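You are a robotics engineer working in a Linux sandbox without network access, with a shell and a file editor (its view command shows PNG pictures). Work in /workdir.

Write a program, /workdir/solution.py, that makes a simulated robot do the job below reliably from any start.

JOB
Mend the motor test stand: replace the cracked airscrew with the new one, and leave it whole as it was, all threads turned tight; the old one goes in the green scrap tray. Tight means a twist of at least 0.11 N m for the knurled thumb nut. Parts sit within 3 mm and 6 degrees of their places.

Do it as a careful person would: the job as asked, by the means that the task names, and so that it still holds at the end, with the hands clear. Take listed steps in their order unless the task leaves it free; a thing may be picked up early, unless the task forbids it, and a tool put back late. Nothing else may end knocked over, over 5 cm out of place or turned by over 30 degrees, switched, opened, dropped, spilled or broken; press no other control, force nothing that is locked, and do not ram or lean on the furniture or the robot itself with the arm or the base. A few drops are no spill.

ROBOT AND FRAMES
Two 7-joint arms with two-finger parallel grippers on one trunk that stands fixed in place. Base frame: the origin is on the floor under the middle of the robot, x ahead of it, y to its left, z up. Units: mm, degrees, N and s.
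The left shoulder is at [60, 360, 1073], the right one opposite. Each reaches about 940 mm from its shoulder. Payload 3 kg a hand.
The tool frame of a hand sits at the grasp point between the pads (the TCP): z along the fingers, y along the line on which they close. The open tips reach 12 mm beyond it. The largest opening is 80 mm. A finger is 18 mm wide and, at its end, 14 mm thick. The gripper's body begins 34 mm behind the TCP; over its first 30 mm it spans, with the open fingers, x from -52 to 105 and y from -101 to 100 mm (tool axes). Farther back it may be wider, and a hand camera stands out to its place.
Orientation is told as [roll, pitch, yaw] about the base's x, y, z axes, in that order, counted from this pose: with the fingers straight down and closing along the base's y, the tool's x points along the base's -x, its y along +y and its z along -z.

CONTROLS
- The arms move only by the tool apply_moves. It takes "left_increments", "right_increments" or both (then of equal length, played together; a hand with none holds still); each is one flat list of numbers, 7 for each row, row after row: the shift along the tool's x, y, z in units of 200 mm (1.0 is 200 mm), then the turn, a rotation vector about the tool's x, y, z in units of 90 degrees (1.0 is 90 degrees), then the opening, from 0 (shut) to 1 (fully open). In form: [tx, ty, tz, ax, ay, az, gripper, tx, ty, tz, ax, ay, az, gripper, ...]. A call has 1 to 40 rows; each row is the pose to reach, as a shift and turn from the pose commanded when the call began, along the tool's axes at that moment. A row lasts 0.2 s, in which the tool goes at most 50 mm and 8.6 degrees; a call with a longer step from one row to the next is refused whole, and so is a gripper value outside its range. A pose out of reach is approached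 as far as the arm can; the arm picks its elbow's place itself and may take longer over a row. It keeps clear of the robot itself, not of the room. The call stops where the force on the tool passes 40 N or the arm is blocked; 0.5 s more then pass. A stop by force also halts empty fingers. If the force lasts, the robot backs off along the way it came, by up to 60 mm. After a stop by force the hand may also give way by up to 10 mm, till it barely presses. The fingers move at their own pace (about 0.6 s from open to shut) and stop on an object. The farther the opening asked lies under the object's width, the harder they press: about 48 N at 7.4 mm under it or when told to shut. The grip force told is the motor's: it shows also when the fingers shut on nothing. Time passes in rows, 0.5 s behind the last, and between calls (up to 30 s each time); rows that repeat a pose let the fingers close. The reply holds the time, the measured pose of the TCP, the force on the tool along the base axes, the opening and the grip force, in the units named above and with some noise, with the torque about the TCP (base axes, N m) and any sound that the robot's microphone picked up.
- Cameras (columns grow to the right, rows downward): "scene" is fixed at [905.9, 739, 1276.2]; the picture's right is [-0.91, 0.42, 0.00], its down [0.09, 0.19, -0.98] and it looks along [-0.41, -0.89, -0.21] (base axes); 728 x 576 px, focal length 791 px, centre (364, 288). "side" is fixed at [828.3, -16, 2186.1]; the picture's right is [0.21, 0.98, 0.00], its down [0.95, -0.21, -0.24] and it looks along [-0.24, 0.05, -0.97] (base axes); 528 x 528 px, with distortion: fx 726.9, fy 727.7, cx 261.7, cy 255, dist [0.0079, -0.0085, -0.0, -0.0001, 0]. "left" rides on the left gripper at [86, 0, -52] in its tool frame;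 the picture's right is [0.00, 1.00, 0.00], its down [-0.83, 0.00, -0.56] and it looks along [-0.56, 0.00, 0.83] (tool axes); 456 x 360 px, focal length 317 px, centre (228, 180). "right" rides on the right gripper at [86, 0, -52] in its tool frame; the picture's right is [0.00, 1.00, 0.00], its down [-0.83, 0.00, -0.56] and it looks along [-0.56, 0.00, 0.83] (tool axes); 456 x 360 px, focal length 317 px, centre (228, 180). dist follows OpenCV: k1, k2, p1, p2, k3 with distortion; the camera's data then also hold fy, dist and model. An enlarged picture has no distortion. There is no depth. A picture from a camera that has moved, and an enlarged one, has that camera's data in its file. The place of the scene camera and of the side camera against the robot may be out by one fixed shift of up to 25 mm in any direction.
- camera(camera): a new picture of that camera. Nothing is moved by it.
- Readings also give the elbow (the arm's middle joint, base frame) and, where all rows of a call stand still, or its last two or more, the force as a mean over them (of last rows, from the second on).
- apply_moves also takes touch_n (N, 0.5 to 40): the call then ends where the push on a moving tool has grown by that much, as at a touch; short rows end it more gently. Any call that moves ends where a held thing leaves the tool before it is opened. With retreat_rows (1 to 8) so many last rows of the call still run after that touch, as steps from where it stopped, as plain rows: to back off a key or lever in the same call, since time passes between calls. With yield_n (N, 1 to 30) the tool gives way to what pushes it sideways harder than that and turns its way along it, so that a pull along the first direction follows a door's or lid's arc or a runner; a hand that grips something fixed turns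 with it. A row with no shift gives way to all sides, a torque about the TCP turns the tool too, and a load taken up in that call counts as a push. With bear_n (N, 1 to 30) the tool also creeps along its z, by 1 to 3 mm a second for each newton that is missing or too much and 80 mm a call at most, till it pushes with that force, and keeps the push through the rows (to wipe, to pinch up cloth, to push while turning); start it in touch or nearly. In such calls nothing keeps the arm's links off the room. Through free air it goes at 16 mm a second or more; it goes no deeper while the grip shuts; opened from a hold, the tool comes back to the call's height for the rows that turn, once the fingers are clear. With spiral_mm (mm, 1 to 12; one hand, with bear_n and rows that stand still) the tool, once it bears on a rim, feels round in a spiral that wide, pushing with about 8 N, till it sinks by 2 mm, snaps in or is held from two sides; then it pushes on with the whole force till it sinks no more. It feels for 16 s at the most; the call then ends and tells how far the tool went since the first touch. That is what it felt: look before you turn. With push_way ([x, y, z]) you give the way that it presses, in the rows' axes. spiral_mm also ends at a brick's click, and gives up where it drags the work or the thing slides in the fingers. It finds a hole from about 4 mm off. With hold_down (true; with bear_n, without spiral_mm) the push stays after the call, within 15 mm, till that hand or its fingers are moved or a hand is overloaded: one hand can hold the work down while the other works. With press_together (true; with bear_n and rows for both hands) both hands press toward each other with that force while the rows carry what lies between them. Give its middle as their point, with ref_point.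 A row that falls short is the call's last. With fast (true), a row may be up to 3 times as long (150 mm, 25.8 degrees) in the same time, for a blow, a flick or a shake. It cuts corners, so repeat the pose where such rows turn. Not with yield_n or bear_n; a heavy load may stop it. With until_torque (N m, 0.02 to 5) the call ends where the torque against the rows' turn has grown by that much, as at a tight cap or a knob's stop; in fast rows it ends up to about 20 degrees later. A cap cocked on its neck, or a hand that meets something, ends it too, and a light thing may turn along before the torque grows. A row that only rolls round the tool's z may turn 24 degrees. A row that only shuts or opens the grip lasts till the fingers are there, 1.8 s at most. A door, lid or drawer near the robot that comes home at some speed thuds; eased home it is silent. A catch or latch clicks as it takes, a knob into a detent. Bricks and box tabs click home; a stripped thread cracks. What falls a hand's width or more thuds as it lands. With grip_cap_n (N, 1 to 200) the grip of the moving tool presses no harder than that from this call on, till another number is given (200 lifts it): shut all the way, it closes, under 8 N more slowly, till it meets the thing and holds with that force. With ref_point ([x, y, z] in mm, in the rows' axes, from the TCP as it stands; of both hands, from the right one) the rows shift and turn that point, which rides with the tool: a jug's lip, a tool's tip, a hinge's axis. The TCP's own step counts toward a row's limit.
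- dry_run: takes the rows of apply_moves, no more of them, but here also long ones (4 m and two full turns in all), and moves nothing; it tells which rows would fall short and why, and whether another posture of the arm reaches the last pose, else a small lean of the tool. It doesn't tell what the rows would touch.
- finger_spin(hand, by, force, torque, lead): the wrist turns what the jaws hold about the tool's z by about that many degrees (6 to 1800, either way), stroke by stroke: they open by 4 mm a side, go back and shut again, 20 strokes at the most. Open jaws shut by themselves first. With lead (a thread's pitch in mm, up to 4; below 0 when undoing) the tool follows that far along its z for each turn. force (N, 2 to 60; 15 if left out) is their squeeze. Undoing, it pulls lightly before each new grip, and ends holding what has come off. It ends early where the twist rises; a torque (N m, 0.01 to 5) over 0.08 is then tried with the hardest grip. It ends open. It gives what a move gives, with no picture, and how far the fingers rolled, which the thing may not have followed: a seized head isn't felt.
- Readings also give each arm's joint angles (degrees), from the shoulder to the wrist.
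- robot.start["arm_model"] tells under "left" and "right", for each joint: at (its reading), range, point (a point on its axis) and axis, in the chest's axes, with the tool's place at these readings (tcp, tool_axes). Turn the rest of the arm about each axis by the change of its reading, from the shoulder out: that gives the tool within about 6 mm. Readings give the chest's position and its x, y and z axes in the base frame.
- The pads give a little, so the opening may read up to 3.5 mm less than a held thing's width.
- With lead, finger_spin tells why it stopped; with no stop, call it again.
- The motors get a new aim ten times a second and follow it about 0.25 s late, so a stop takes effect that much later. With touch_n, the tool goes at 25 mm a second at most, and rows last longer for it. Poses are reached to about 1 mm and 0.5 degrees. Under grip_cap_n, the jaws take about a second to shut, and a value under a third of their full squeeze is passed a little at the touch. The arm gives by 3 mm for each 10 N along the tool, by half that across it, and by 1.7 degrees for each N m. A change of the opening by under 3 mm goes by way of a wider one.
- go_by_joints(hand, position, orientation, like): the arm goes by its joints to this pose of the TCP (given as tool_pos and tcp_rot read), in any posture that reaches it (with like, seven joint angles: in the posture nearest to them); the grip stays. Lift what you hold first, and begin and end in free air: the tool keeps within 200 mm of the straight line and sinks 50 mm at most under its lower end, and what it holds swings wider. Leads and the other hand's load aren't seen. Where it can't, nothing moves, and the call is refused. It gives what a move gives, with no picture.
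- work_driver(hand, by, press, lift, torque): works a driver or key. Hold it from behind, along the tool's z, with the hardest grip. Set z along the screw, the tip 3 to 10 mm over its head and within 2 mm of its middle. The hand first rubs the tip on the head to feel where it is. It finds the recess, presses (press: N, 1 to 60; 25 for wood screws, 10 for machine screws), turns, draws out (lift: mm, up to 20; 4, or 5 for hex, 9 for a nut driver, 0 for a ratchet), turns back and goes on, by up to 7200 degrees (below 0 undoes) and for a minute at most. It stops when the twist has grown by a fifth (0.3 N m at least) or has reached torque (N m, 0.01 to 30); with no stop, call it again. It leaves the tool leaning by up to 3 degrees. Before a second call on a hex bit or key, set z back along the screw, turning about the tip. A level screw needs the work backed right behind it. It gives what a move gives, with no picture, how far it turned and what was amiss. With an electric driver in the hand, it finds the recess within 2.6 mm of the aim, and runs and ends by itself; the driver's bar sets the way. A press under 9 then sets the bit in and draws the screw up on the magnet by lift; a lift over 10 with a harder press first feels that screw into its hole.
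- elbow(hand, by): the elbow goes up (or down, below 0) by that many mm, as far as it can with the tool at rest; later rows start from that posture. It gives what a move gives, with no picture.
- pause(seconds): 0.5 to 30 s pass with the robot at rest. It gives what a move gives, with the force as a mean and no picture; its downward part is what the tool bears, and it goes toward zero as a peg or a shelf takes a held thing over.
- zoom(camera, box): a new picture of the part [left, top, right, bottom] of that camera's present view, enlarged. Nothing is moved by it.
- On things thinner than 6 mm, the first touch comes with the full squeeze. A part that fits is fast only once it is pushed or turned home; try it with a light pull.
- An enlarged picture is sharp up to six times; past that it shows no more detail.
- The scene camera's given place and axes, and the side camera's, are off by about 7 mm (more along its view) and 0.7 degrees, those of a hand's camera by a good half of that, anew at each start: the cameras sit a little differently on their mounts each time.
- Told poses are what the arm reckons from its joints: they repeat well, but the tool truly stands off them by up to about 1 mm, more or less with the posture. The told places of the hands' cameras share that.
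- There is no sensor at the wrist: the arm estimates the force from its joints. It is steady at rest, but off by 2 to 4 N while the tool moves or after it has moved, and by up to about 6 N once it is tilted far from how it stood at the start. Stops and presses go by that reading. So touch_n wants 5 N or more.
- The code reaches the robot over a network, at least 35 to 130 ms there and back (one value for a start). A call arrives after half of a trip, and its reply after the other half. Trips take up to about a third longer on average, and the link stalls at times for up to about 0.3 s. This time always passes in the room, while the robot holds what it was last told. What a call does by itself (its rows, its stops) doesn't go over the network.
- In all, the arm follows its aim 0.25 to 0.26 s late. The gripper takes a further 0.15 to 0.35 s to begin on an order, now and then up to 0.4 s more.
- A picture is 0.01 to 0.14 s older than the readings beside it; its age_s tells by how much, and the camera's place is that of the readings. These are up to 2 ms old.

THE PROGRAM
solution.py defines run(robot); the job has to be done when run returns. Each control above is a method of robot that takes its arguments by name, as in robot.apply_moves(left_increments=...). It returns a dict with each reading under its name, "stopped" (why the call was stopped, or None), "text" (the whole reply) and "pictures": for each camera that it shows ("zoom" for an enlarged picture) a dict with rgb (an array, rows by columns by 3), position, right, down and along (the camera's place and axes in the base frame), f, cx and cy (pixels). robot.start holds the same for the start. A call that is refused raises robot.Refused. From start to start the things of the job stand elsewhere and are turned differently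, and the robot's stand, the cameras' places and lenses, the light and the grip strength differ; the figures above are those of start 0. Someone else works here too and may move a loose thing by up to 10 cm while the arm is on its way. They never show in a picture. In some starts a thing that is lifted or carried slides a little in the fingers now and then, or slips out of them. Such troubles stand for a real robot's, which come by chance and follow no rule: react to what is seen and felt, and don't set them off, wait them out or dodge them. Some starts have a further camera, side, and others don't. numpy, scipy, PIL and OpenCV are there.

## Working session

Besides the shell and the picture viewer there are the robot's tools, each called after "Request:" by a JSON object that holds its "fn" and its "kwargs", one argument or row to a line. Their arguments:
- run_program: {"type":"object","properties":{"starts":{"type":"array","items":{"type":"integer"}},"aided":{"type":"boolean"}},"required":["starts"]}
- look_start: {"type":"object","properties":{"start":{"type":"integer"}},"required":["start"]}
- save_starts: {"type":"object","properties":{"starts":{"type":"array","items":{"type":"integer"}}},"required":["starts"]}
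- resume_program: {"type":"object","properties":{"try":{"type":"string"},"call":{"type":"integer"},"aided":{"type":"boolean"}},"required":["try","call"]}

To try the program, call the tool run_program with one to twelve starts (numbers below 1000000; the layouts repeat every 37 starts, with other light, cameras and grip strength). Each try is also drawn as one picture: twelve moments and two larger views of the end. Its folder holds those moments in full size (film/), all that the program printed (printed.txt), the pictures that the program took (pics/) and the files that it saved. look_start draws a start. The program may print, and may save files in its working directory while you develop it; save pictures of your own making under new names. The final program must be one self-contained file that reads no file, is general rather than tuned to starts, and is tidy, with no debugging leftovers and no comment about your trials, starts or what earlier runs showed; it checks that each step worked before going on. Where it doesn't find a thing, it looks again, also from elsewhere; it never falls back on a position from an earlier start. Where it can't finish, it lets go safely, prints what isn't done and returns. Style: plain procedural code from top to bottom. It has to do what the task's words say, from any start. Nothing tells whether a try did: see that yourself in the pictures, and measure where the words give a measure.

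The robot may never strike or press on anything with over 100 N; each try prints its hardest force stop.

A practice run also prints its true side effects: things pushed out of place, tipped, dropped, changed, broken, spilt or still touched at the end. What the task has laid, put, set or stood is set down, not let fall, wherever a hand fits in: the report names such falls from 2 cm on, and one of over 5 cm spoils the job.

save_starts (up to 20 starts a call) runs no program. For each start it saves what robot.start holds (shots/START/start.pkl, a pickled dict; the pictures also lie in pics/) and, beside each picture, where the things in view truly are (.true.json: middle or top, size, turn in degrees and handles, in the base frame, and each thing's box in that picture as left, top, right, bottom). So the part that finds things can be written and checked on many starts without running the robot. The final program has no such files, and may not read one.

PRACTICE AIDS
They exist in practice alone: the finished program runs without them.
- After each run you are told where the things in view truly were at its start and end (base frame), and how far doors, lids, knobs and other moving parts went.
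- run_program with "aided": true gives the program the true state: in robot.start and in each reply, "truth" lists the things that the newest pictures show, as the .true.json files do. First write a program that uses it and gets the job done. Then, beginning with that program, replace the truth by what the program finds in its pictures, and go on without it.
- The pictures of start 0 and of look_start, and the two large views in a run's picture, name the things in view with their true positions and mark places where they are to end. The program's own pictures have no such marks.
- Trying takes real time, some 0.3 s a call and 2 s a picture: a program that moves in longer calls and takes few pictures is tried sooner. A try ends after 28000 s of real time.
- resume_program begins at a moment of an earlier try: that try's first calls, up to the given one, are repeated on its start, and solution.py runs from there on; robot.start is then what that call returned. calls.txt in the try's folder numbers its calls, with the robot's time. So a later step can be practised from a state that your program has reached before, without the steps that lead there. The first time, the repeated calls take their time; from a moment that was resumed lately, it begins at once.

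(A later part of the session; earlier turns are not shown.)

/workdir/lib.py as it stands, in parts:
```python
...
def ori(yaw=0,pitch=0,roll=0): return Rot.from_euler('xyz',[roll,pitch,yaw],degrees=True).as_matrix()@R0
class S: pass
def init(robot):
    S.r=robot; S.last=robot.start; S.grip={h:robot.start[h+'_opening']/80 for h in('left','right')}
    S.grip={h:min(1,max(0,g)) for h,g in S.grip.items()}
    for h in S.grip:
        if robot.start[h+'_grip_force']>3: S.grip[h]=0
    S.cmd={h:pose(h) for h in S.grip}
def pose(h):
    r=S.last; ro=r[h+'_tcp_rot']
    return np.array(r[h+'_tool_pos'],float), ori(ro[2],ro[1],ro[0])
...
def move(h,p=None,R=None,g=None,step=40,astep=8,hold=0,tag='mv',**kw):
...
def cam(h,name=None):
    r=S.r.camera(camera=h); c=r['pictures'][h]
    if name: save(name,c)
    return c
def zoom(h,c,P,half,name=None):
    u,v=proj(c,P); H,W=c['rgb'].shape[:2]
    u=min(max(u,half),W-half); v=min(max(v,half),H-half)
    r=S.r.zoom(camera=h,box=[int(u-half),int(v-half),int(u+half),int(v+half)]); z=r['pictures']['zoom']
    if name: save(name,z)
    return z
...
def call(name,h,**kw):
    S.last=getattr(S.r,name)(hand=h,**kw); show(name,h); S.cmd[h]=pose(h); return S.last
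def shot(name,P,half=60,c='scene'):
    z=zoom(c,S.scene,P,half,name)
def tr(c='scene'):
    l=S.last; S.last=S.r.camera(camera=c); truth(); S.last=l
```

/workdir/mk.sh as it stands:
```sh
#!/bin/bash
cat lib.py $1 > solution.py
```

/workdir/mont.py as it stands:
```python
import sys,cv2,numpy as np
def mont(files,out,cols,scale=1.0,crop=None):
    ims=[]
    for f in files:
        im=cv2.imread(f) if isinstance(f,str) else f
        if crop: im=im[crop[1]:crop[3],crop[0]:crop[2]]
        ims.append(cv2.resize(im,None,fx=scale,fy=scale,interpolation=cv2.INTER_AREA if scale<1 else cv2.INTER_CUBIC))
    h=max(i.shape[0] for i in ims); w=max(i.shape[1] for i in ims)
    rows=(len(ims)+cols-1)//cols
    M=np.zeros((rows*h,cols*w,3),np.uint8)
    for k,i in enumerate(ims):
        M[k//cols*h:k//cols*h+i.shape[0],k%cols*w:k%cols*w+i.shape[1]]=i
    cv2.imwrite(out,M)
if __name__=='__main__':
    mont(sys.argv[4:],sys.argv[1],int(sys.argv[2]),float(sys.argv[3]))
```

Request:
{"fn": "resume_program", "kwargs": {
  "try": "runs/006_start0",
  "call": 34,
  "aided": true
}}

```text
start 0: the program ran to its end; ended at 259 s after 40 calls; force stops 0; side effects: test prop is still touched; test nut is still touched; picture: runs/007_start0/film.png
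truly, at the start (base frame, mm): new airscrew middle [600.0, 20.0, 890.0], turned 0.0 degrees; spinner middle [610.0, 155.0, 998.0], turned -90.0 degrees; cracked airscrew middle [610.0, 155.0, 971.0], turned -65.0 degrees; green scrap tray top [697.0, -78.0, 872.0], turned -90.0 degrees; scrap tray middle [697.0, -78.0, 880.0], turned -90.0 degrees; speed controller board middle [790.0, 340.0, 882.0], turned -90.0 degrees; brass wool ball middle [770.0, 160.0, 888.0], turned -90.0 degrees
truly, at the end (base frame, mm): new airscrew middle [610.0, 154.0, 981.0], turned -71.0 degrees; knurled thumb nut middle [550.0, 435.0, 1139.0], turned -108.0 degrees; spinner middle [704.0, 264.0, 886.0], turned 145.0 degrees; cracked airscrew middle [696.0, -78.0, 877.0], turned 0.0 degrees; green scrap tray top [697.0, -78.0, 872.0], turned -90.0 degrees; brass wool ball middle [770.0, 160.0, 888.0], turned -90.0 degrees; stick cell middle [535.0, 360.0, 906.0], turned -90.0 degrees; stick cell middle [535.0, 424.0, 906.0], turned -90.0 degrees; stick cell middle [535.0, 456.0, 906.0], turned 90.0 degrees; stick cell middle [535.0, 392.0, 906.0], turned 0.0 degrees; stick cell middle [535.0, 488.0, 906.0], turned 0.0 degrees; stick cell middle [535.0, 520.0, 906.0], turned -90.0 degrees; soldering iron stand middle [835.0, 160.0, 889.0], turned -90.0 degrees; scrap tray middle [697.0, -78.0, 880.0], turned -90.0 degrees; soldering iron middle [849.0, 160.0, 907.0], turned -90.0 degrees; field pack plug middle [535.0, 556.0, 900.0], turned -90.0 degrees
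truly, parts that move: fume fan switch turns from -12 (shut) to 12 (open) degrees: -12 at the start, -12 to -12 on the way, -12 at the end
.3] T [-0.25, 0.28, -0.26] open 30.0 gf 0.1 stop None
      TRUE new airscrew [600.0, 20.0, 890.0] 0.0 0
      TRUE knurled thumb nut [550.0, 435.0, 1139.0] -108.0 1
      TRUE spinner [704.0, 264.0, 886.0] 145.0 0
      TRUE cracked airscrew [696.0, -78.0, 877.0] 0.0 0
mv t 243.8 pos [600.3, 18.7, 960.1] rot [-0.3, -0.1, 0.1] F [-0.7, 0.2, -1.8] T [0.01, -0.01, -0.11] open 40.1 gf 0.1 stop None
mv t 245.8 pos [599.6, 19.4, 898.9] rot [-0.2, 0.0, 0.2] F [1.1, -1.2, 0.2] T [0.05, 0.13, 0.0] open 40.1 gf 0.0 stop None
mv t 248.2 pos [599.6, 19.4, 899.1] rot [-0.2, 0.0, 0.2] F [0.7, -1.5, 0.6] T [-0.05, 0.16, 0.0] open 18.0 gf 37.1 stop None
      TRUE new airscrew [600.0, 19.0, 891.0] 0.0 0
      TRUE knurled thumb nut [550.0, 435.0, 1139.0] -108.0 1
      TRUE spinner [704.0, 264.0, 886.0] 145.0 0
      TRUE cracked airscrew [696.0, -78.0, 877.0] 0.0 0
mv t 250.2 pos [599.6, 19.2, 924.8] rot [-0.2, 0.0, 0.2] F [-0.2, -0.9, -1.5] T [-0.02, -0.05, -0.29] open 18.0 gf 36.6 stop None
      TRUE new airscrew [600.0, 19.0, 916.0] 0.0 0
      TRUE knurled thumb nut [550.0, 435.0, 1139.0] -108.0 1
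      TRUE spinner [704.0, 264.0, 886.0] 145.0 0
      TRUE cracked airscrew [696.0, -78.0, 877.0] 0.0 0
mv t 251.9 pos [599.4, 19.6, 1029.2] rot [-0.2, 0.1, 0.2] F [0.9, -0.4, 0.3] T [-0.04, 0.18, -0.07] open 18.0 gf 36.5 stop None
mv t 254.7 pos [608.9, 154.7, 1028.9] rot [0.0, 0.1, -64.4] F [-0.7, -0.8, -1.6] T [-0.13, -0.17, -0.08] open 18.0 gf 36.3 stop None
      TRUE new airscrew [609.0, 154.0, 1020.0] -71.0 0
      TRUE knurled thumb nut [550.0, 435.0, 1139.0] -108.0 1
      TRUE spinner [704.0, 264.0, 886.0] 145.0 0
      TRUE cracked airscrew [696.0, -78.0, 877.0] 0.0 0
mv t 256.1 pos [608.8, 154.8, 1003.6] rot [-0.2, 0.0, -64.9] F [0.4, 1.0, 2.1] T [-0.12, 0.13, -0.08] open 18.0 gf 36.2 stop None
mv t 258.7 pos [609.5, 154.9, 989.3] rot [-0.2, 0.0, -64.9] F [1.1, -1.5, 3.7] T [0.06, 0.37, 0.04] open 18.0 gf 36.7 stop stopped in row 10 (right hand): the force on the tool changed by as much as was asked; the commanded pose now lies on the row's line, as far along as the tool got
    ["stopped in row 10 (right hand): the force on the tool changed by as much as was asked; the commanded pose now lies on the row's line, as far along as the tool got"]
      TRUE new airscrew [610.0, 154.0, 981.0] -71.0 0
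      TRUE knurled thumb nut [550.0, 435.0, 1139.0] -108.0 1
      TRUE spinner [704.0, 264.0, 886.0] 145.0 0
      TRUE cracked airscrew [696.0, -78.0, 877.0] 0.0 0
```

```bash
cd /workdir; R=runs/007_start0; grep -E "^mv|cracked" $R/printed.txt | cut -c1-170 | head -20; python3 mont.py v/m.png 3 1.0 $R/a.png $R/b.png $R/c.png $R/d.png $R/e.png $R/f.png $R/zc.png $R/zf.png;  python3 mont.py v/m2.png 3 0.65 $R/s2.png $R/s3.png $R/s4.png
```

```text
mv t 221.9 pos [549.5, 435.1, 1149.6] rot [0.3, 0.0, 0.0] F [0.6, -2.7, -0.8] T [0.43, 0.01, 0.02] open 18.2 gf 41.8 stop None
mv t 225.3 pos [610.4, 154.9, 1041.0] rot [0.3, 0.0, -64.9] F [0.7, -0.4, -0.4] T [0.0, 0.21, -0.33] open 40.1 gf 0.0 stop None
mv t 227.2 pos [610.4, 154.5, 980.5] rot [0.3, -0.1, -64.9] F [-0.2, -1.0, 2.1] T [0.12, 0.12, -0.05] open 40.1 gf 0.0 stop None
mv t 229.8 pos [610.4, 154.5, 980.4] rot [0.3, -0.1, -64.9] F [-0.1, -0.4, 2.1] T [0.03, 0.17, 0.02] open 18.0 gf 36.8 stop None
mv t 232.7 pos [610.2, 154.8, 1010.5] rot [0.3, -0.1, -64.9] F [0.6, -0.7, -1.1] T [0.09, 0.05, -0.2] open 18.0 gf 36.7 stop None
      TRUE cracked airscrew [610.0, 155.0, 1002.0] -65.0 0
mv t 235.3 pos [697.1, -77.9, 1010.0] rot [0.3, 0.0, -0.1] F [-1.3, -0.7, 0.5] T [0.12, 0.05, -0.23] open 18.0 gf 36.9 stop None
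mv t 237.0 pos [696.7, -77.7, 899.8] rot [0.2, -0.1, -0.3] F [-1.4, -1.5, -1.9] T [0.02, -0.06, -0.05] open 18.0 gf 37.2 stop None
mv t 239.1 pos [696.6, -77.6, 886.2] rot [0.2, 0.0, -0.3] F [-1.4, -2.2, 0.9] T [0.13, -0.1, 0.01] open 18.0 gf 37.1 stop stopped in row 7 (right hand): the force on the 
      TRUE cracked airscrew [696.0, -78.0, 878.0] 0.0 0
mv t 240.8 pos [696.6, -77.7, 886.2] rot [0.2, 0.0, -0.3] F [-1.5, -1.8, 0.6] T [0.09, -0.08, -0.07] open 30.0 gf 0.1 stop None
      TRUE cracked airscrew [696.0, -78.0, 877.0] 0.0 0
mv t 242.3 pos [697.1, -78.2, 979.7] rot [-0.2, 0.0, 0.2] F [1.0, 0.5, -0.3] T [-0.25, 0.28, -0.26] open 30.0 gf 0.1 stop None
      TRUE cracked airscrew [696.0, -78.0, 877.0] 0.0 0
mv t 243.8 pos [600.3, 18.7, 960.1] rot [-0.3, -0.1, 0.1] F [-0.7, 0.2, -1.8] T [0.01, -0.01, -0.11] open 40.1 gf 0.1 stop None
mv t 245.8 pos [599.6, 19.4, 898.9] rot [-0.2, 0.0, 0.2] F [1.1, -1.2, 0.2] T [0.05, 0.13, 0.0] open 40.1 gf 0.0 stop None
mv t 248.2 pos [599.6, 19.4, 899.1] rot [-0.2, 0.0, 0.2] F [0.7, -1.5, 0.6] T [-0.05, 0.16, 0.0] open 18.0 gf 37.1 stop None
      TRUE cracked airscrew [696.0, -78.0, 877.0] 0.0 0
mv t 250.2 pos [599.6, 19.2, 924.8] rot [-0.2, 0.0, 0.2] F [-0.2, -0.9, -1.5] T [-0.02, -0.05, -0.29] open 18.0 gf 36.6 stop None
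      TRUE cracked airscrew [696.0, -78.0, 877.0] 0.0 0
```

View /workdir/v/m.png

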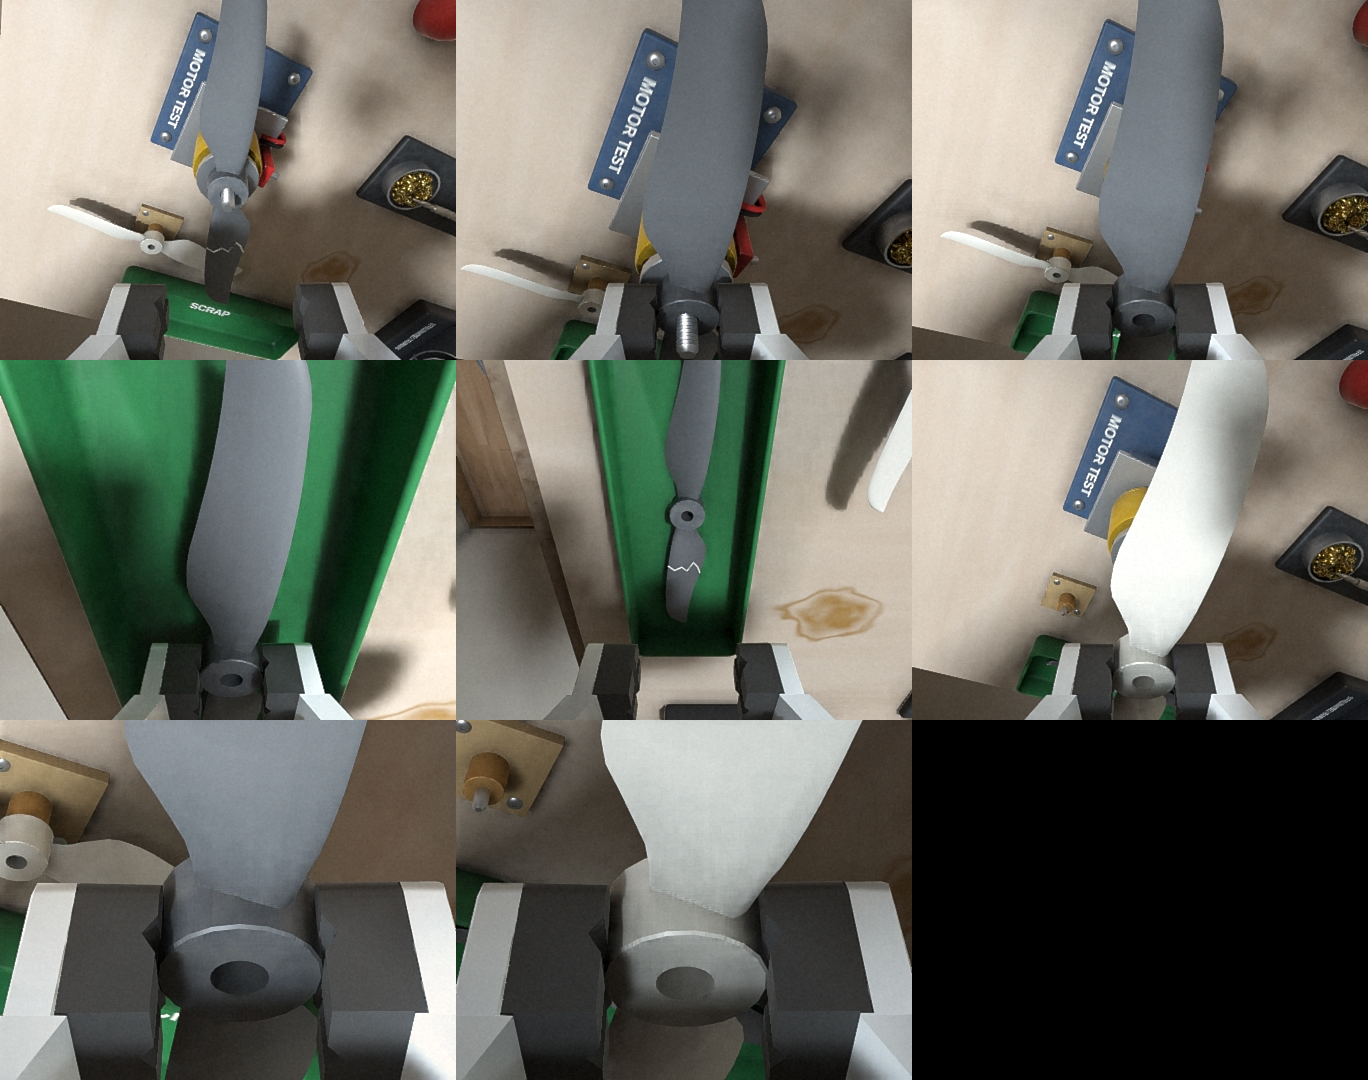

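View /workdir/v/m2.png

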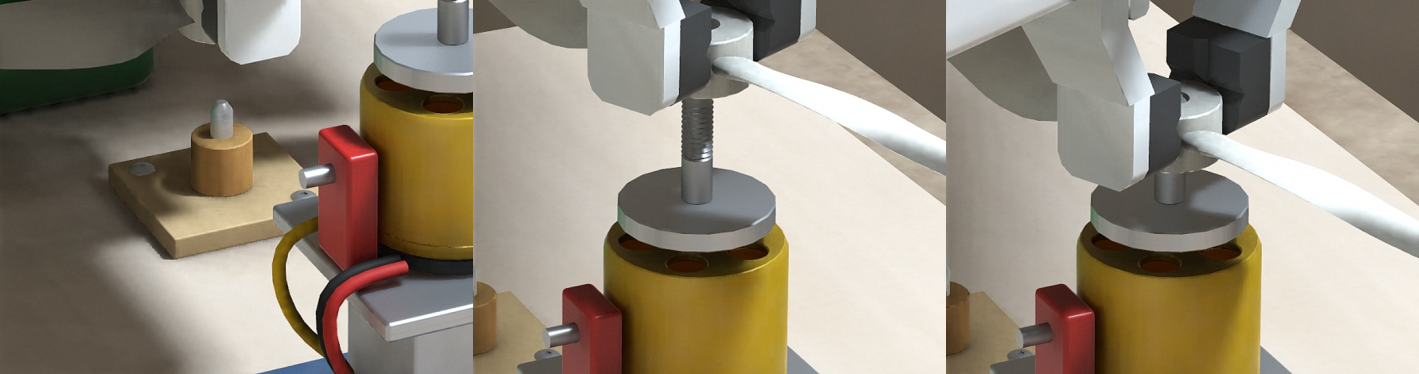

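```bash
cd /workdir; tail -8 runs/007_start0/calls.txt; cat > e6.py <<'E'
def run(robot):
    init(robot); S.scene=robot.camera(camera='scene')['pictures']['scene']
    X,Y=610,155; h='right'
    move(h,hold=8,bear_n=8); tr(h)
    move(h,hold=4,bear_n=12,spiral_mm=2); tr(h)
    shot('s1',[X,Y,985],40)
    p,R=pose(h)
    move(h,p,ori(-59)); tr(h)
    move(h,g=35,hold=2); tr(h)
    move(h,[X,Y,1040],step=20); c=cam(h,'a'); zoom(h,c,[X,Y,980],40,'za'); tr(h)
    move(h,[X-50,Y-300,1150],ori(0))
    h='left'
    move(h,[X,Y,1050],ori(0))
    move(h,[X,Y,1010],ori(0),hold=2,step=15); tr(h)
    move(h,[X,Y,995],touch_n=5,step=2); tr(h)
    move(h,hold=6,bear_n=5); tr(h)
    shot('s2',[X,Y,985],40)
    call('finger_spin',h,by=720,force=15,lead=1.0,torque=0.2); tr(h)
    shot('s3',[X,Y,985],40)
    for k in range(3):
        call('finger_spin',h,by=1800,force=15,lead=1.0,torque=0.2); tr(h)
        shot('s4',[X,Y,985],40)
        if S.last['stopped']: break
E
./mk.sh e6.py
```

```text
67 254.8 s camera
68 254.8 s camera
69 254.9 s zoom
70 256.1 s apply_moves
71 256.1 s zoom
72 258.7 s apply_moves
73 258.8 s camera
74 258.8 s zoom
```

Request:
{"fn": "resume_program", "kwargs": {
  "try": "runs/007_start0",
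  "call": 72,
  "aided": true
}}

```text
start 0: the program ran to its end; ended at 442 s after 32 calls; force stops 0; side effects: none; picture: runs/008_start0/film.png
truly, at the start (base frame, mm): new airscrew middle [600.0, 20.0, 890.0], turned 0.0 degrees; spinner middle [610.0, 155.0, 998.0], turned -90.0 degrees; cracked airscrew middle [610.0, 155.0, 971.0], turned -65.0 degrees; green scrap tray top [697.0, -78.0, 872.0], turned -90.0 degrees; scrap tray middle [697.0, -78.0, 880.0], turned -90.0 degrees; speed controller board middle [790.0, 340.0, 882.0], turned -90.0 degrees; brass wool ball middle [770.0, 160.0, 888.0], turned -90.0 degrees
truly, at the end (base frame, mm): new airscrew middle [610.0, 154.0, 971.0], turned -59.0 degrees; knurled thumb nut middle [610.0, 155.0, 984.0], turned -109.0 degrees; spinner middle [704.0, 264.0, 886.0], turned 145.0 degrees; cracked airscrew middle [696.0, -78.0, 877.0], turned 0.0 degrees; green scrap tray top [697.0, -78.0, 872.0], turned -90.0 degrees; brass wool ball middle [770.0, 160.0, 888.0], turned -90.0 degrees; stick cell middle [535.0, 360.0, 906.0], turned -90.0 degrees; stick cell middle [535.0, 392.0, 906.0], turned 0.0 degrees; soldering iron stand middle [835.0, 160.0, 889.0], turned -90.0 degrees; scrap tray middle [697.0, -78.0, 880.0], turned -90.0 degrees; soldering iron middle [849.0, 160.0, 907.0], turned -90.0 degrees; solder reel middle [850.0, 245.0, 880.0], turned -90.0 degrees; speed controller board middle [790.0, 340.0, 882.0], turned -90.0 degrees; stick cell middle [535.0, 424.0, 906.0], turned -90.0 degrees; stick cell middle [535.0, 456.0, 906.0], turned 90.0 degrees; stick cell middle [535.0, 488.0, 906.0], turned 0.0 degrees
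truly, parts that move: fume fan switch turns from -12 (shut) to 12 (open) degrees: -12 at the start, -12 to -12 on the way, -12 at the end; fan rotor turns from 0 (shut) to 360 (open) degrees: 0 at the start, 0 to 0 on the way, 0 at the end
0] -59.0 0
      TRUE knurled thumb nut [609.0, 155.0, 997.0] -108.0 1
      TRUE spinner [704.0, 264.0, 886.0] 145.0 0
      TRUE cracked airscrew [696.0, -78.0, 877.0] 0.0 0
mv t 276.6 pos [609.7, 154.8, 1003.1] rot [0.0, -0.1, 0.0] F [0.3, -2.9, 1.5] T [0.47, -0.1, 0.11] open 18.2 gf 42.3 stop stopped in row 5 (left hand): the force on the tool changed by as much as was asked; the commanded pose now lies on the row's line, as far along as the tool got
    ["stopped in row 5 (left hand): the force on the tool changed by as much as was asked; the commanded pose now lies on the row's line, as far along as the tool got"]
      TRUE new airscrew [610.0, 154.0, 971.0] -59.0 0
      TRUE knurled thumb nut [610.0, 155.0, 990.0] -108.0 0
      TRUE spinner [704.0, 264.0, 886.0] 145.0 0
      TRUE cracked airscrew [696.0, -78.0, 877.0] 0.0 0
mv t 278.8 pos [609.7, 154.8, 1003.3] rot [-0.1, -0.1, 0.0] F [0.5, -4.5, 5.9] T [0.29, 0.0, 0.12] open 18.0 gf 40.8 stop None
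      TRUE new airscrew [610.0, 154.0, 971.0] -59.0 0
      TRUE knurled thumb nut [610.0, 155.0, 990.0] -108.0 0
      TRUE spinner [704.0, 264.0, 886.0] 145.0 0
      TRUE cracked airscrew [696.0, -78.0, 877.0] 0.0 0
finger_spin t 320.3 pos [610.1, 154.9, 1001.2] rot [0.1, 0.7, 179.2] F [0.7, 0.0, 0.0] T [-0.02, 0.16, 0.02] open 29.8 gf 0.1 stop None
    ['fingers rolled: 720.0', 'strokes: 5']
      TRUE new airscrew [610.0, 154.0, 971.0] -59.0 0
      TRUE knurled thumb nut [610.0, 155.0, 988.0] -109.0 0
      TRUE spinner [704.0, 264.0, 886.0] 145.0 0
      TRUE cracked airscrew [696.0, -78.0, 877.0] 0.0 0
finger_spin t 382.4 pos [610.0, 155.1, 997.8] rot [-0.2, 1.4, 147.5] F [-1.4, -1.3, 1.0] T [0.25, -0.04, 0.1] open 29.8 gf 0.1 stop None
    ['fingers rolled: 930.0', 'strokes: 6']
      TRUE new airscrew [610.0, 154.0, 971.0] -59.0 0
      TRUE knurled thumb nut [610.0, 155.0, 986.0] 40.0 0
      TRUE spinner [704.0, 264.0, 886.0] 145.0 0
      TRUE cracked airscrew [696.0, -78.0, 877.0] 0.0 0
finger_spin t 442.2 pos [610.1, 155.0, 995.9] rot [0.7, -0.6, -80.6] F [1.0, -2.0, 1.7] T [0.34, 0.23, 0.04] open 29.8 gf 0.1 stop the twist at the wrist rose to the torque asked for
    ['fingers rolled: 581.0', 'strokes: 6', 'stopped: the twist at the wrist rose to the torque asked for']
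      TRUE new airscrew [610.0, 154.0, 971.0] -59.0 0
      TRUE knurled thumb nut [610.0, 155.0, 984.0] -109.0 0
      TRUE spinner [704.0, 264.0, 886.0] 145.0 0
      TRUE cracked airscrew [696.0, -78.0, 877.0] 0.0 0
```

```bash
cd /workdir; R=runs/008_start0; grep -E "^mv|new air|nut|^    \[" $R/printed.txt | cut -c1-220 | head -32; cat $R/calls.txt | tail -4; python3 mont.py v/m.png 3 0.65 $R/s1.png $R/s2.png $R/s3.png $R/s4.png $R/a.png $R/za.png
```

```text
mv t 261.3 pos [609.3, 155.1, 989.0] rot [0.0, -0.2, -64.9] F [0.2, -1.9, 8.5] T [-0.03, 0.32, 0.07] open 18.0 gf 37.1 stop None
      TRUE new airscrew [609.0, 155.0, 980.0] -65.0 0
      TRUE knurled thumb nut [550.0, 435.0, 1139.0] -108.0 1
mv t 263.5 pos [609.2, 154.9, 980.2] rot [0.1, -0.1, -64.8] F [1.6, -0.8, 3.4] T [-0.02, 0.12, 0.08] open 18.0 gf 36.8 stop stopped in row 5 (right hand): it sank and bears again, or is held from two sides; the commanded
    ['the right tool went since the first touch: [0.1, 0.0, -9.0]', 'stopped in row 5 (right hand): it sank and bears again, or is held from two sides; the commanded pose is now the measured one']
      TRUE new airscrew [610.0, 155.0, 972.0] -65.0 0
      TRUE knurled thumb nut [550.0, 435.0, 1139.0] -108.0 1
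mv t 264.4 pos [609.4, 154.8, 980.2] rot [0.1, -0.1, -59.4] F [0.0, -1.6, 2.4] T [0.33, 0.15, -0.09] open 18.0 gf 36.4 stop None
      TRUE new airscrew [610.0, 154.0, 972.0] -59.0 0
      TRUE knurled thumb nut [550.0, 435.0, 1139.0] -108.0 1
mv t 265.9 pos [609.4, 154.8, 980.2] rot [0.1, -0.1, -59.3] F [0.1, -2.0, 1.9] T [0.25, 0.07, -0.1] open 35.0 gf 0.2 stop None
      TRUE new airscrew [610.0, 154.0, 971.0] -59.0 0
      TRUE knurled thumb nut [550.0, 435.0, 1139.0] -108.0 1
mv t 267.1 pos [610.0, 155.3, 1039.1] rot [0.1, -0.1, -59.2] F [-0.8, -1.4, -1.1] T [-0.01, -0.2, -0.24] open 35.0 gf 0.0 stop None
      TRUE new airscrew [610.0, 154.0, 971.0] -59.0 0
      TRUE knurled thumb nut [550.0, 435.0, 1139.0] -108.0 1
mv t 269.7 pos [559.5, -145.5, 1149.0] rot [0.1, 0.1, 0.1] F [0.0, -2.6, 1.3] T [0.31, 0.2, -0.19] open 35.0 gf 0.0 stop None
mv t 272.6 pos [608.9, 156.4, 1049.9] rot [0.0, -0.1, 0.0] F [0.2, -0.9, 0.4] T [0.25, 0.17, 0.11] open 18.2 gf 42.5 stop None
mv t 274.9 pos [608.8, 155.4, 1009.9] rot [0.0, 0.0, 0.0] F [-1.5, -1.1, 0.3] T [0.23, -0.15, 0.14] open 18.2 gf 42.9 stop None
      TRUE new airscrew [610.0, 154.0, 971.0] -59.0 0
      TRUE knurled thumb nut [609.0, 155.0, 997.0] -108.0 1
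mv t 276.6 pos [609.7, 154.8, 1003.1] rot [0.0, -0.1, 0.0] F [0.3, -2.9, 1.5] T [0.47, -0.1, 0.11] open 18.2 gf 42.3 stop stopped in row 5 (left hand): the force on the tool changed by as much as was asked; the commanded
    ["stopped in row 5 (left hand): the force on the tool changed by as much as was asked; the commanded pose now lies on the row's line, as far along as the tool got"]
      TRUE new airscrew [610.0, 154.0, 971.0] -59.0 0
      TRUE knurled thumb nut [610.0, 155.0, 990.0] -108.0 0
mv t 278.8 pos [609.7, 154.8, 1003.3] rot [-0.1, -0.1, 0.0] F [0.5, -4.5, 5.9] T [0.29, 0.0, 0.12] open 18.0 gf 40.8 stop None
      TRUE new airscrew [610.0, 154.0, 971.0] -59.0 0
      TRUE knurled thumb nut [610.0, 155.0, 990.0] -108.0 0
    ['fingers rolled: 720.0', 'strokes: 5']
      TRUE new airscrew [610.0, 154.0, 971.0] -59.0 0
      TRUE knurled thumb nut [610.0, 155.0, 988.0] -109.0 0
    ['fingers rolled: 930.0', 'strokes: 6']
101 382.6 s zoom
102 442.2 s finger_spin
103 442.3 s camera
104 442.4 s zoom
```

View /workdir/v/m.png

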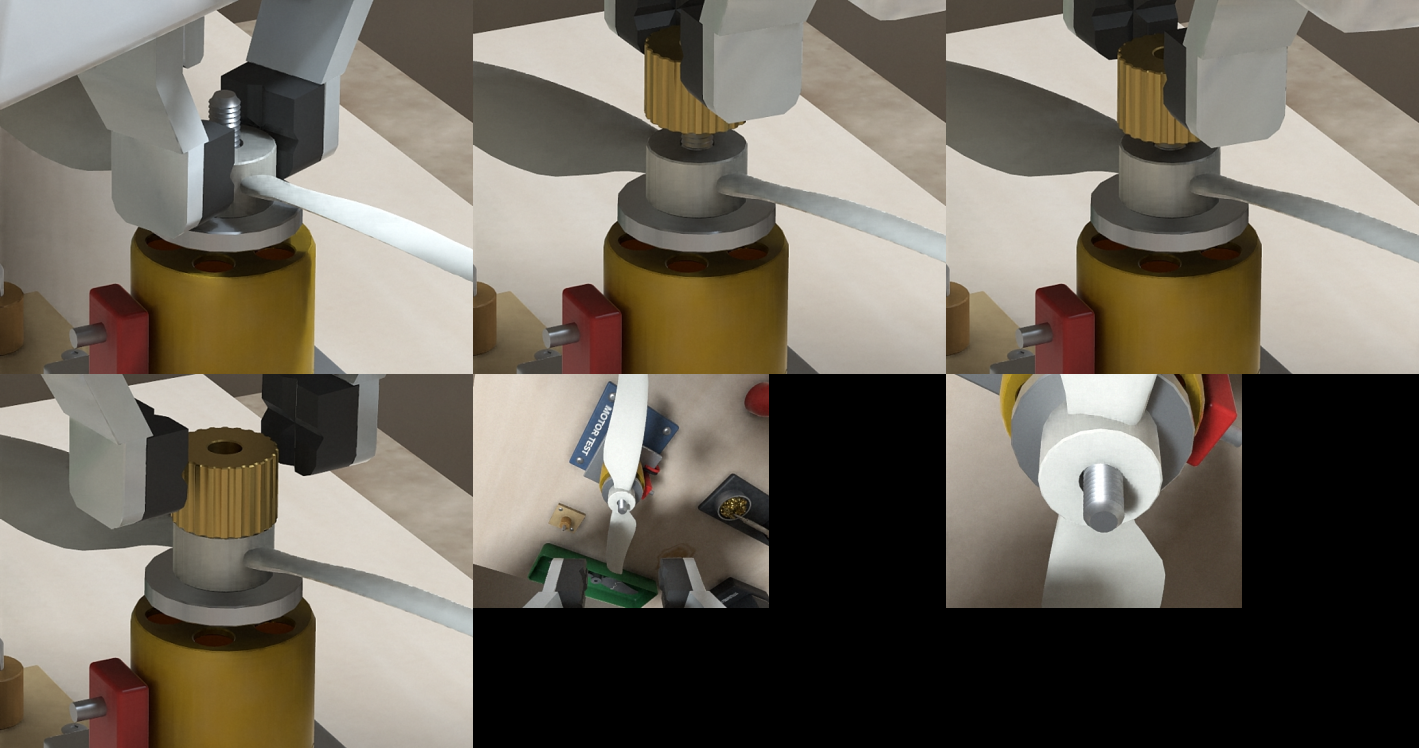

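```bash
cd /workdir; cat > aided.py <<'E'
import numpy as np, cv2, pickle, time
from scipy.spatial.transform import Rotation as Rot
R0=np.diag([-1.,1,-1]); T=868.
def ori(yaw=0,pitch=0,roll=0): return Rot.from_euler('xyz',[roll,pitch,yaw],degrees=True).as_matrix()@R0
class S: pass
CEN={'left':-65,'right':80}; SH={'left':np.array([60,360,1073.]),'right':np.array([60,-360,1073.])}
def note(r,h,tag):
    S.last=r
    for t in r.get('truth',[]): S.T[t['name']]=t
    extra=[l[:110] for l in r['text'].split('\n') if not l.startswith(('left','right','t:','chest'))]
    s=''
    if S.held.get(h):
        t=[t for t in r.get('truth',[]) if t['name']==S.held[h]]
        if t:
            t=t[0]; p,R=pose(h); s=' HELD %s off %s dyaw %.0f tilt %s'%(t['name'][:7],np.round(R.T@(np.array(t['centre'])-p),1),(t['yaw']-r[h+'_tcp_rot'][2]+180)%360-180,t['tilt'])
    print(tag,h[0],r['t'],r[h+'_tool_pos'],r[h+'_tcp_rot'],'F',r[h+'_contact_force'],'o',r[h+'_opening'],'g',r[h+'_grip_force'],extra or '',s)
def pose(h):
    r=S.last; ro=r[h+'_tcp_rot']
    return np.array(r[h+'_tool_pos'],float), ori(ro[2],ro[1],ro[0])
def sync(h):
    S.cmd[h]=pose(h); y=S.last[h+'_tcp_rot'][2]; S.yaw[h]=(y-CEN[h]+180)%360-180+CEN[h]
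def move(h,p=None,yaw=None,g=None,step=35,hold=0,tag='mv',pitch=0,**kw):
    p0,Rc=S.cmd[h]; y0=S.yaw[h]
    p=p0 if p is None else np.array(p,float); yaw=y0 if yaw is None else yaw
    if g is not None: S.grip[h]=g/80
    n=int(max(1,np.ceil(np.linalg.norm(p-p0)/step),np.ceil(abs(yaw-y0)/8)))
    if abs(yaw-y0)>170 or n>36:
        move(h,(p+p0)/2,(yaw+y0)/2,step=step,tag=tag); return move(h,p,yaw,step=step,hold=hold,tag=tag,**kw)
    R=ori(yaw); d=Rc.T@(p-p0); rv=Rot.from_matrix(Rc.T@R).as_rotvec(degrees=True)
    rows=[]
    for k in list(range(1,n+1))+[n]*hold: rows+=list(d*k/n/200)+list(rv*k/n/90)+[S.grip[h]]
    r=S.r.apply_moves(**{h+'_increments':[float(x) for x in rows]},**kw)
    note(r,h,tag); S.cmd[h]=(p,R); S.yaw[h]=yaw
    if r['stopped'] or 'bear_n' in kw: sync(h)
    return r
def spin(h,**kw):
    r=S.r.finger_spin(hand=h,**kw); note(r,h,'spin'); sync(h); return r
def look(h,name):
    r=S.r.camera(camera=h); S.n+=1
    for t in r.get('truth',[]): S.T[t['name']]=t
    c=r['pictures'][h]; c['truth']=r.get('truth'); c['pose']=pose(h); c['opening']=S.last[h+'_opening']
    pickle.dump(c,open('%02d_%s.pkl'%(S.n,name),'wb'))
    return c
def P(name):
    t=S.T[name]; return np.array(t['centre'],float),t['yaw'],t['tilt']
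def reach(h,p):
    d=p-SH[h]; return np.hypot(np.hypot(d[0],d[1])-88,d[2]+207)
def near(y,c,per=180): return (y-c+per/2)%per-per/2+c
def travel(h,p,yaw,g=None,z=1035):
    p0=S.cmd[h][0]
    if p0[2]<z-1: move(h,[p0[0],p0[1],z],step=20)
    move(h,[p[0],p[1],max(z,p[2])],yaw,g=g)
    if p[2]<z: move(h,p,step=25)
def away(h):
    travel(h,[430,430 if h=='left' else -430,1120],0)
H={'spinner':18.5,'knurled thumb nut':7,'new airscrew':5.5,'cracked airscrew':5.5}
def pick(h,name,yaw,g=40,up=25):
    for k in range(3):
        c,y,tilt=P(name); base=c[2]-H[name]
        if 'air' in name: yaw=near(y,yaw)
        travel(h,[c[0],c[1],base+65],yaw,g=g) if k==0 else move(h,[c[0],c[1],base+65],yaw)
        look(h,'pick_'+name[:3])
        c2,y2,t2=P(name)
        if np.linalg.norm(c2-c)<2: break
        print('MOVED',name,c,y,tilt,'->',c2,y2,t2)
    if t2>10: raise Exception('tipped '+name)
    move(h,[c2[0],c2[1],base+13.5],step=15,hold=2)
    move(h,g=0,hold=2,grip_cap_n=40); S.held[h]=name
    move(h,S.cmd[h][0]+[0,0,up],step=5); check(h)
def check(h):
    if S.last[h+'_opening']<10:
        n=S.held[h]; move(h,S.cmd[h][0]+[0,0,40],hold=10); look(h,'lost'); look2(); print('LOST',n,P(n)); raise Exception('lost '+n)
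def look2():
    r=S.r.camera(camera='scene')
    for t in r.get('truth',[]): S.T[t['name']]=t
def put(h,p,yaw,g=32):
    travel(h,[p[0],p[1],p[2]+30],yaw); check(h)
    look(h,'put_'+S.held[h][:3])
    move(h,[p[0],p[1],p[2]+8],step=3,touch_n=5); check(h)
    move(h,g=g,hold=2); n=S.held[h]; S.held[h]=None
    move(h,S.cmd[h][0]+[0,0,45],step=15); print('PUT',n,P(n))
def run(robot):
    t0=time.time()
    try: job(robot)
    except Exception as e: print('EXC',repr(e))
    print('REAL',time.time()-t0)
def job(robot):
    S.r=robot; S.last=robot.start; S.T={t['name']:t for t in robot.start['truth']}; S.held={}; S.n=0
    S.grip={'left':1,'right':1}; S.cmd={}; S.yaw={}; sync('left'); sync('right')
    L='left'; Rr='right'
    away(Rr)
    move(L,[520,110,1200],0); look(L,'over')
    print(S.last['pictures'].keys())
    c,_,_=P('spinner'); X,Y=c[:2]; oldyaw=P('cracked airscrew')[1]; st=np.array([X,Y,0])
    for y in (0,-90,-180):
        move(L,[X,Y,1055],y,g=60); look(L,'cal')
    move(L,[X,Y,1055],-120)
    pick(L,'spinner',-120,g=50)
    put(L,st+[55,115,T],-120,g=45)
    travel(L,[X,Y,1040],-65,g=36); look(L,'nut')
    move(L,[X,Y,T+109+13.5],hold=2,step=15,grip_cap_n=200)
    r=spin(L,by=-360,force=30,lead=-1.0,torque=0.4)
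    for k in range(5):
        S.grip[L]=0.4; move(L,[X,Y,P('knurled thumb nut')[0][2]+6],-140,hold=1)
        r=spin(L,by=-720,force=15,lead=-1.0)
        if r['stopped'] and 'come off' in r['stopped']: break
    S.grip[L]=0; S.held[L]='knurled thumb nut'
    move(L,S.cmd[L][0]+[0,0,20],step=4,grip_cap_n=40); check(L)
    put(L,st+[0,140,T],-100)
    relay=st+[-115,-75,T]
    # old one
    move(L,[X-20,Y-60,1100],-30); look(L,'over2')
    shaft=np.array([X,Y,1035.])
    tray=P('scrap tray')[0] if 'scrap tray' in S.T else st+[30,-230,880]
    h=Rr if reach(Rr,shaft)<700 else L
    print('HAND',h,reach(Rr,shaft),reach(L,shaft),reach(L,tray),reach(Rr,tray))
    if h==Rr: away(L)
    pick(h,'cracked airscrew',CEN[h],up=28)
    if h==L:
        put(L,relay,-105); away(L); h=Rr
        pick(h,'cracked airscrew',75)
    travel(h,[tray[0]-60,tray[1],1035],0); look(h,'tray'); check(h)
    tray,ty,_=P('scrap tray')
    put(h,[tray[0],tray[1],T+4],near(ty+90,0),g=30); look(h,'intray')
    print('TRAY',tray,ty,P('scrap tray'))
    c=P('new airscrew')[0]
    h=Rr if reach(Rr,shaft)<700 else L
    if h==L and reach(L,c+[0,0,60])>700:
        pick(Rr,'new airscrew',0); put(Rr,relay,75); away(Rr); pick(L,'new airscrew',-105)
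    else:
        if h==L: away(Rr)
        pick(h,'new airscrew',0 if h==L else 180)
    yaw=near(oldyaw,CEN[h])
    travel(h,[X,Y,1010],yaw); check(h); look(h,'inhand_new')
    move(h,[X,Y,T+98+11],step=2,touch_n=6); check(h)
    for k in range(3):
        if pose(h)[0][2]<T+98+15.5: break
        move(h,hold=4,bear_n=10,spiral_mm=3)
    move(h,g=35,hold=2); S.held[h]=None
    move(h,[X,Y,1040],step=20); look(h,'seated'); print('NEW',P('new airscrew'))
    if h==Rr: away(Rr)
    pick(L,'knurled thumb nut',-100)
    travel(L,[X,Y,1010],-65); check(L); look(L,'inhand_nut')
    move(L,[X,Y,T+109+15],step=2,touch_n=5); check(L)
    move(L,hold=4,bear_n=8,spiral_mm=3,grip_cap_n=200)
    for k in range(5):
        r=spin(L,by=900,force=15,lead=1.0,torque=0.2)
        if r['stopped']: break
        S.grip[L]=0.4; move(L,[X,Y,max(T+109+13.5,P('knurled thumb nut')[0][2]+7)],30,hold=1)
    S.held[L]=None; S.grip[L]=0.45
    move(L,[X,Y,1040],step=20); look(L,'tight'); print('NUT',P('knurled thumb nut'),P('new airscrew'))
    pick(L,'spinner',-120,g=50)
    travel(L,[X,Y,1015],-120); check(L); look(L,'inhand_spi')
    move(L,[X,Y,T+111+10],step=2,touch_n=5); check(L)
    move(L,hold=6,bear_n=15)
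    move(L,hold=6,bear_n=22)
    move(L,g=50,hold=2); S.held[L]=None
    move(L,[X,Y,1060],step=20); look(L,'done'); print('SPIN',P('spinner'),P('new airscrew'))
    away(L)
E
cp aided.py solution.py
```

```text
(no output)
```

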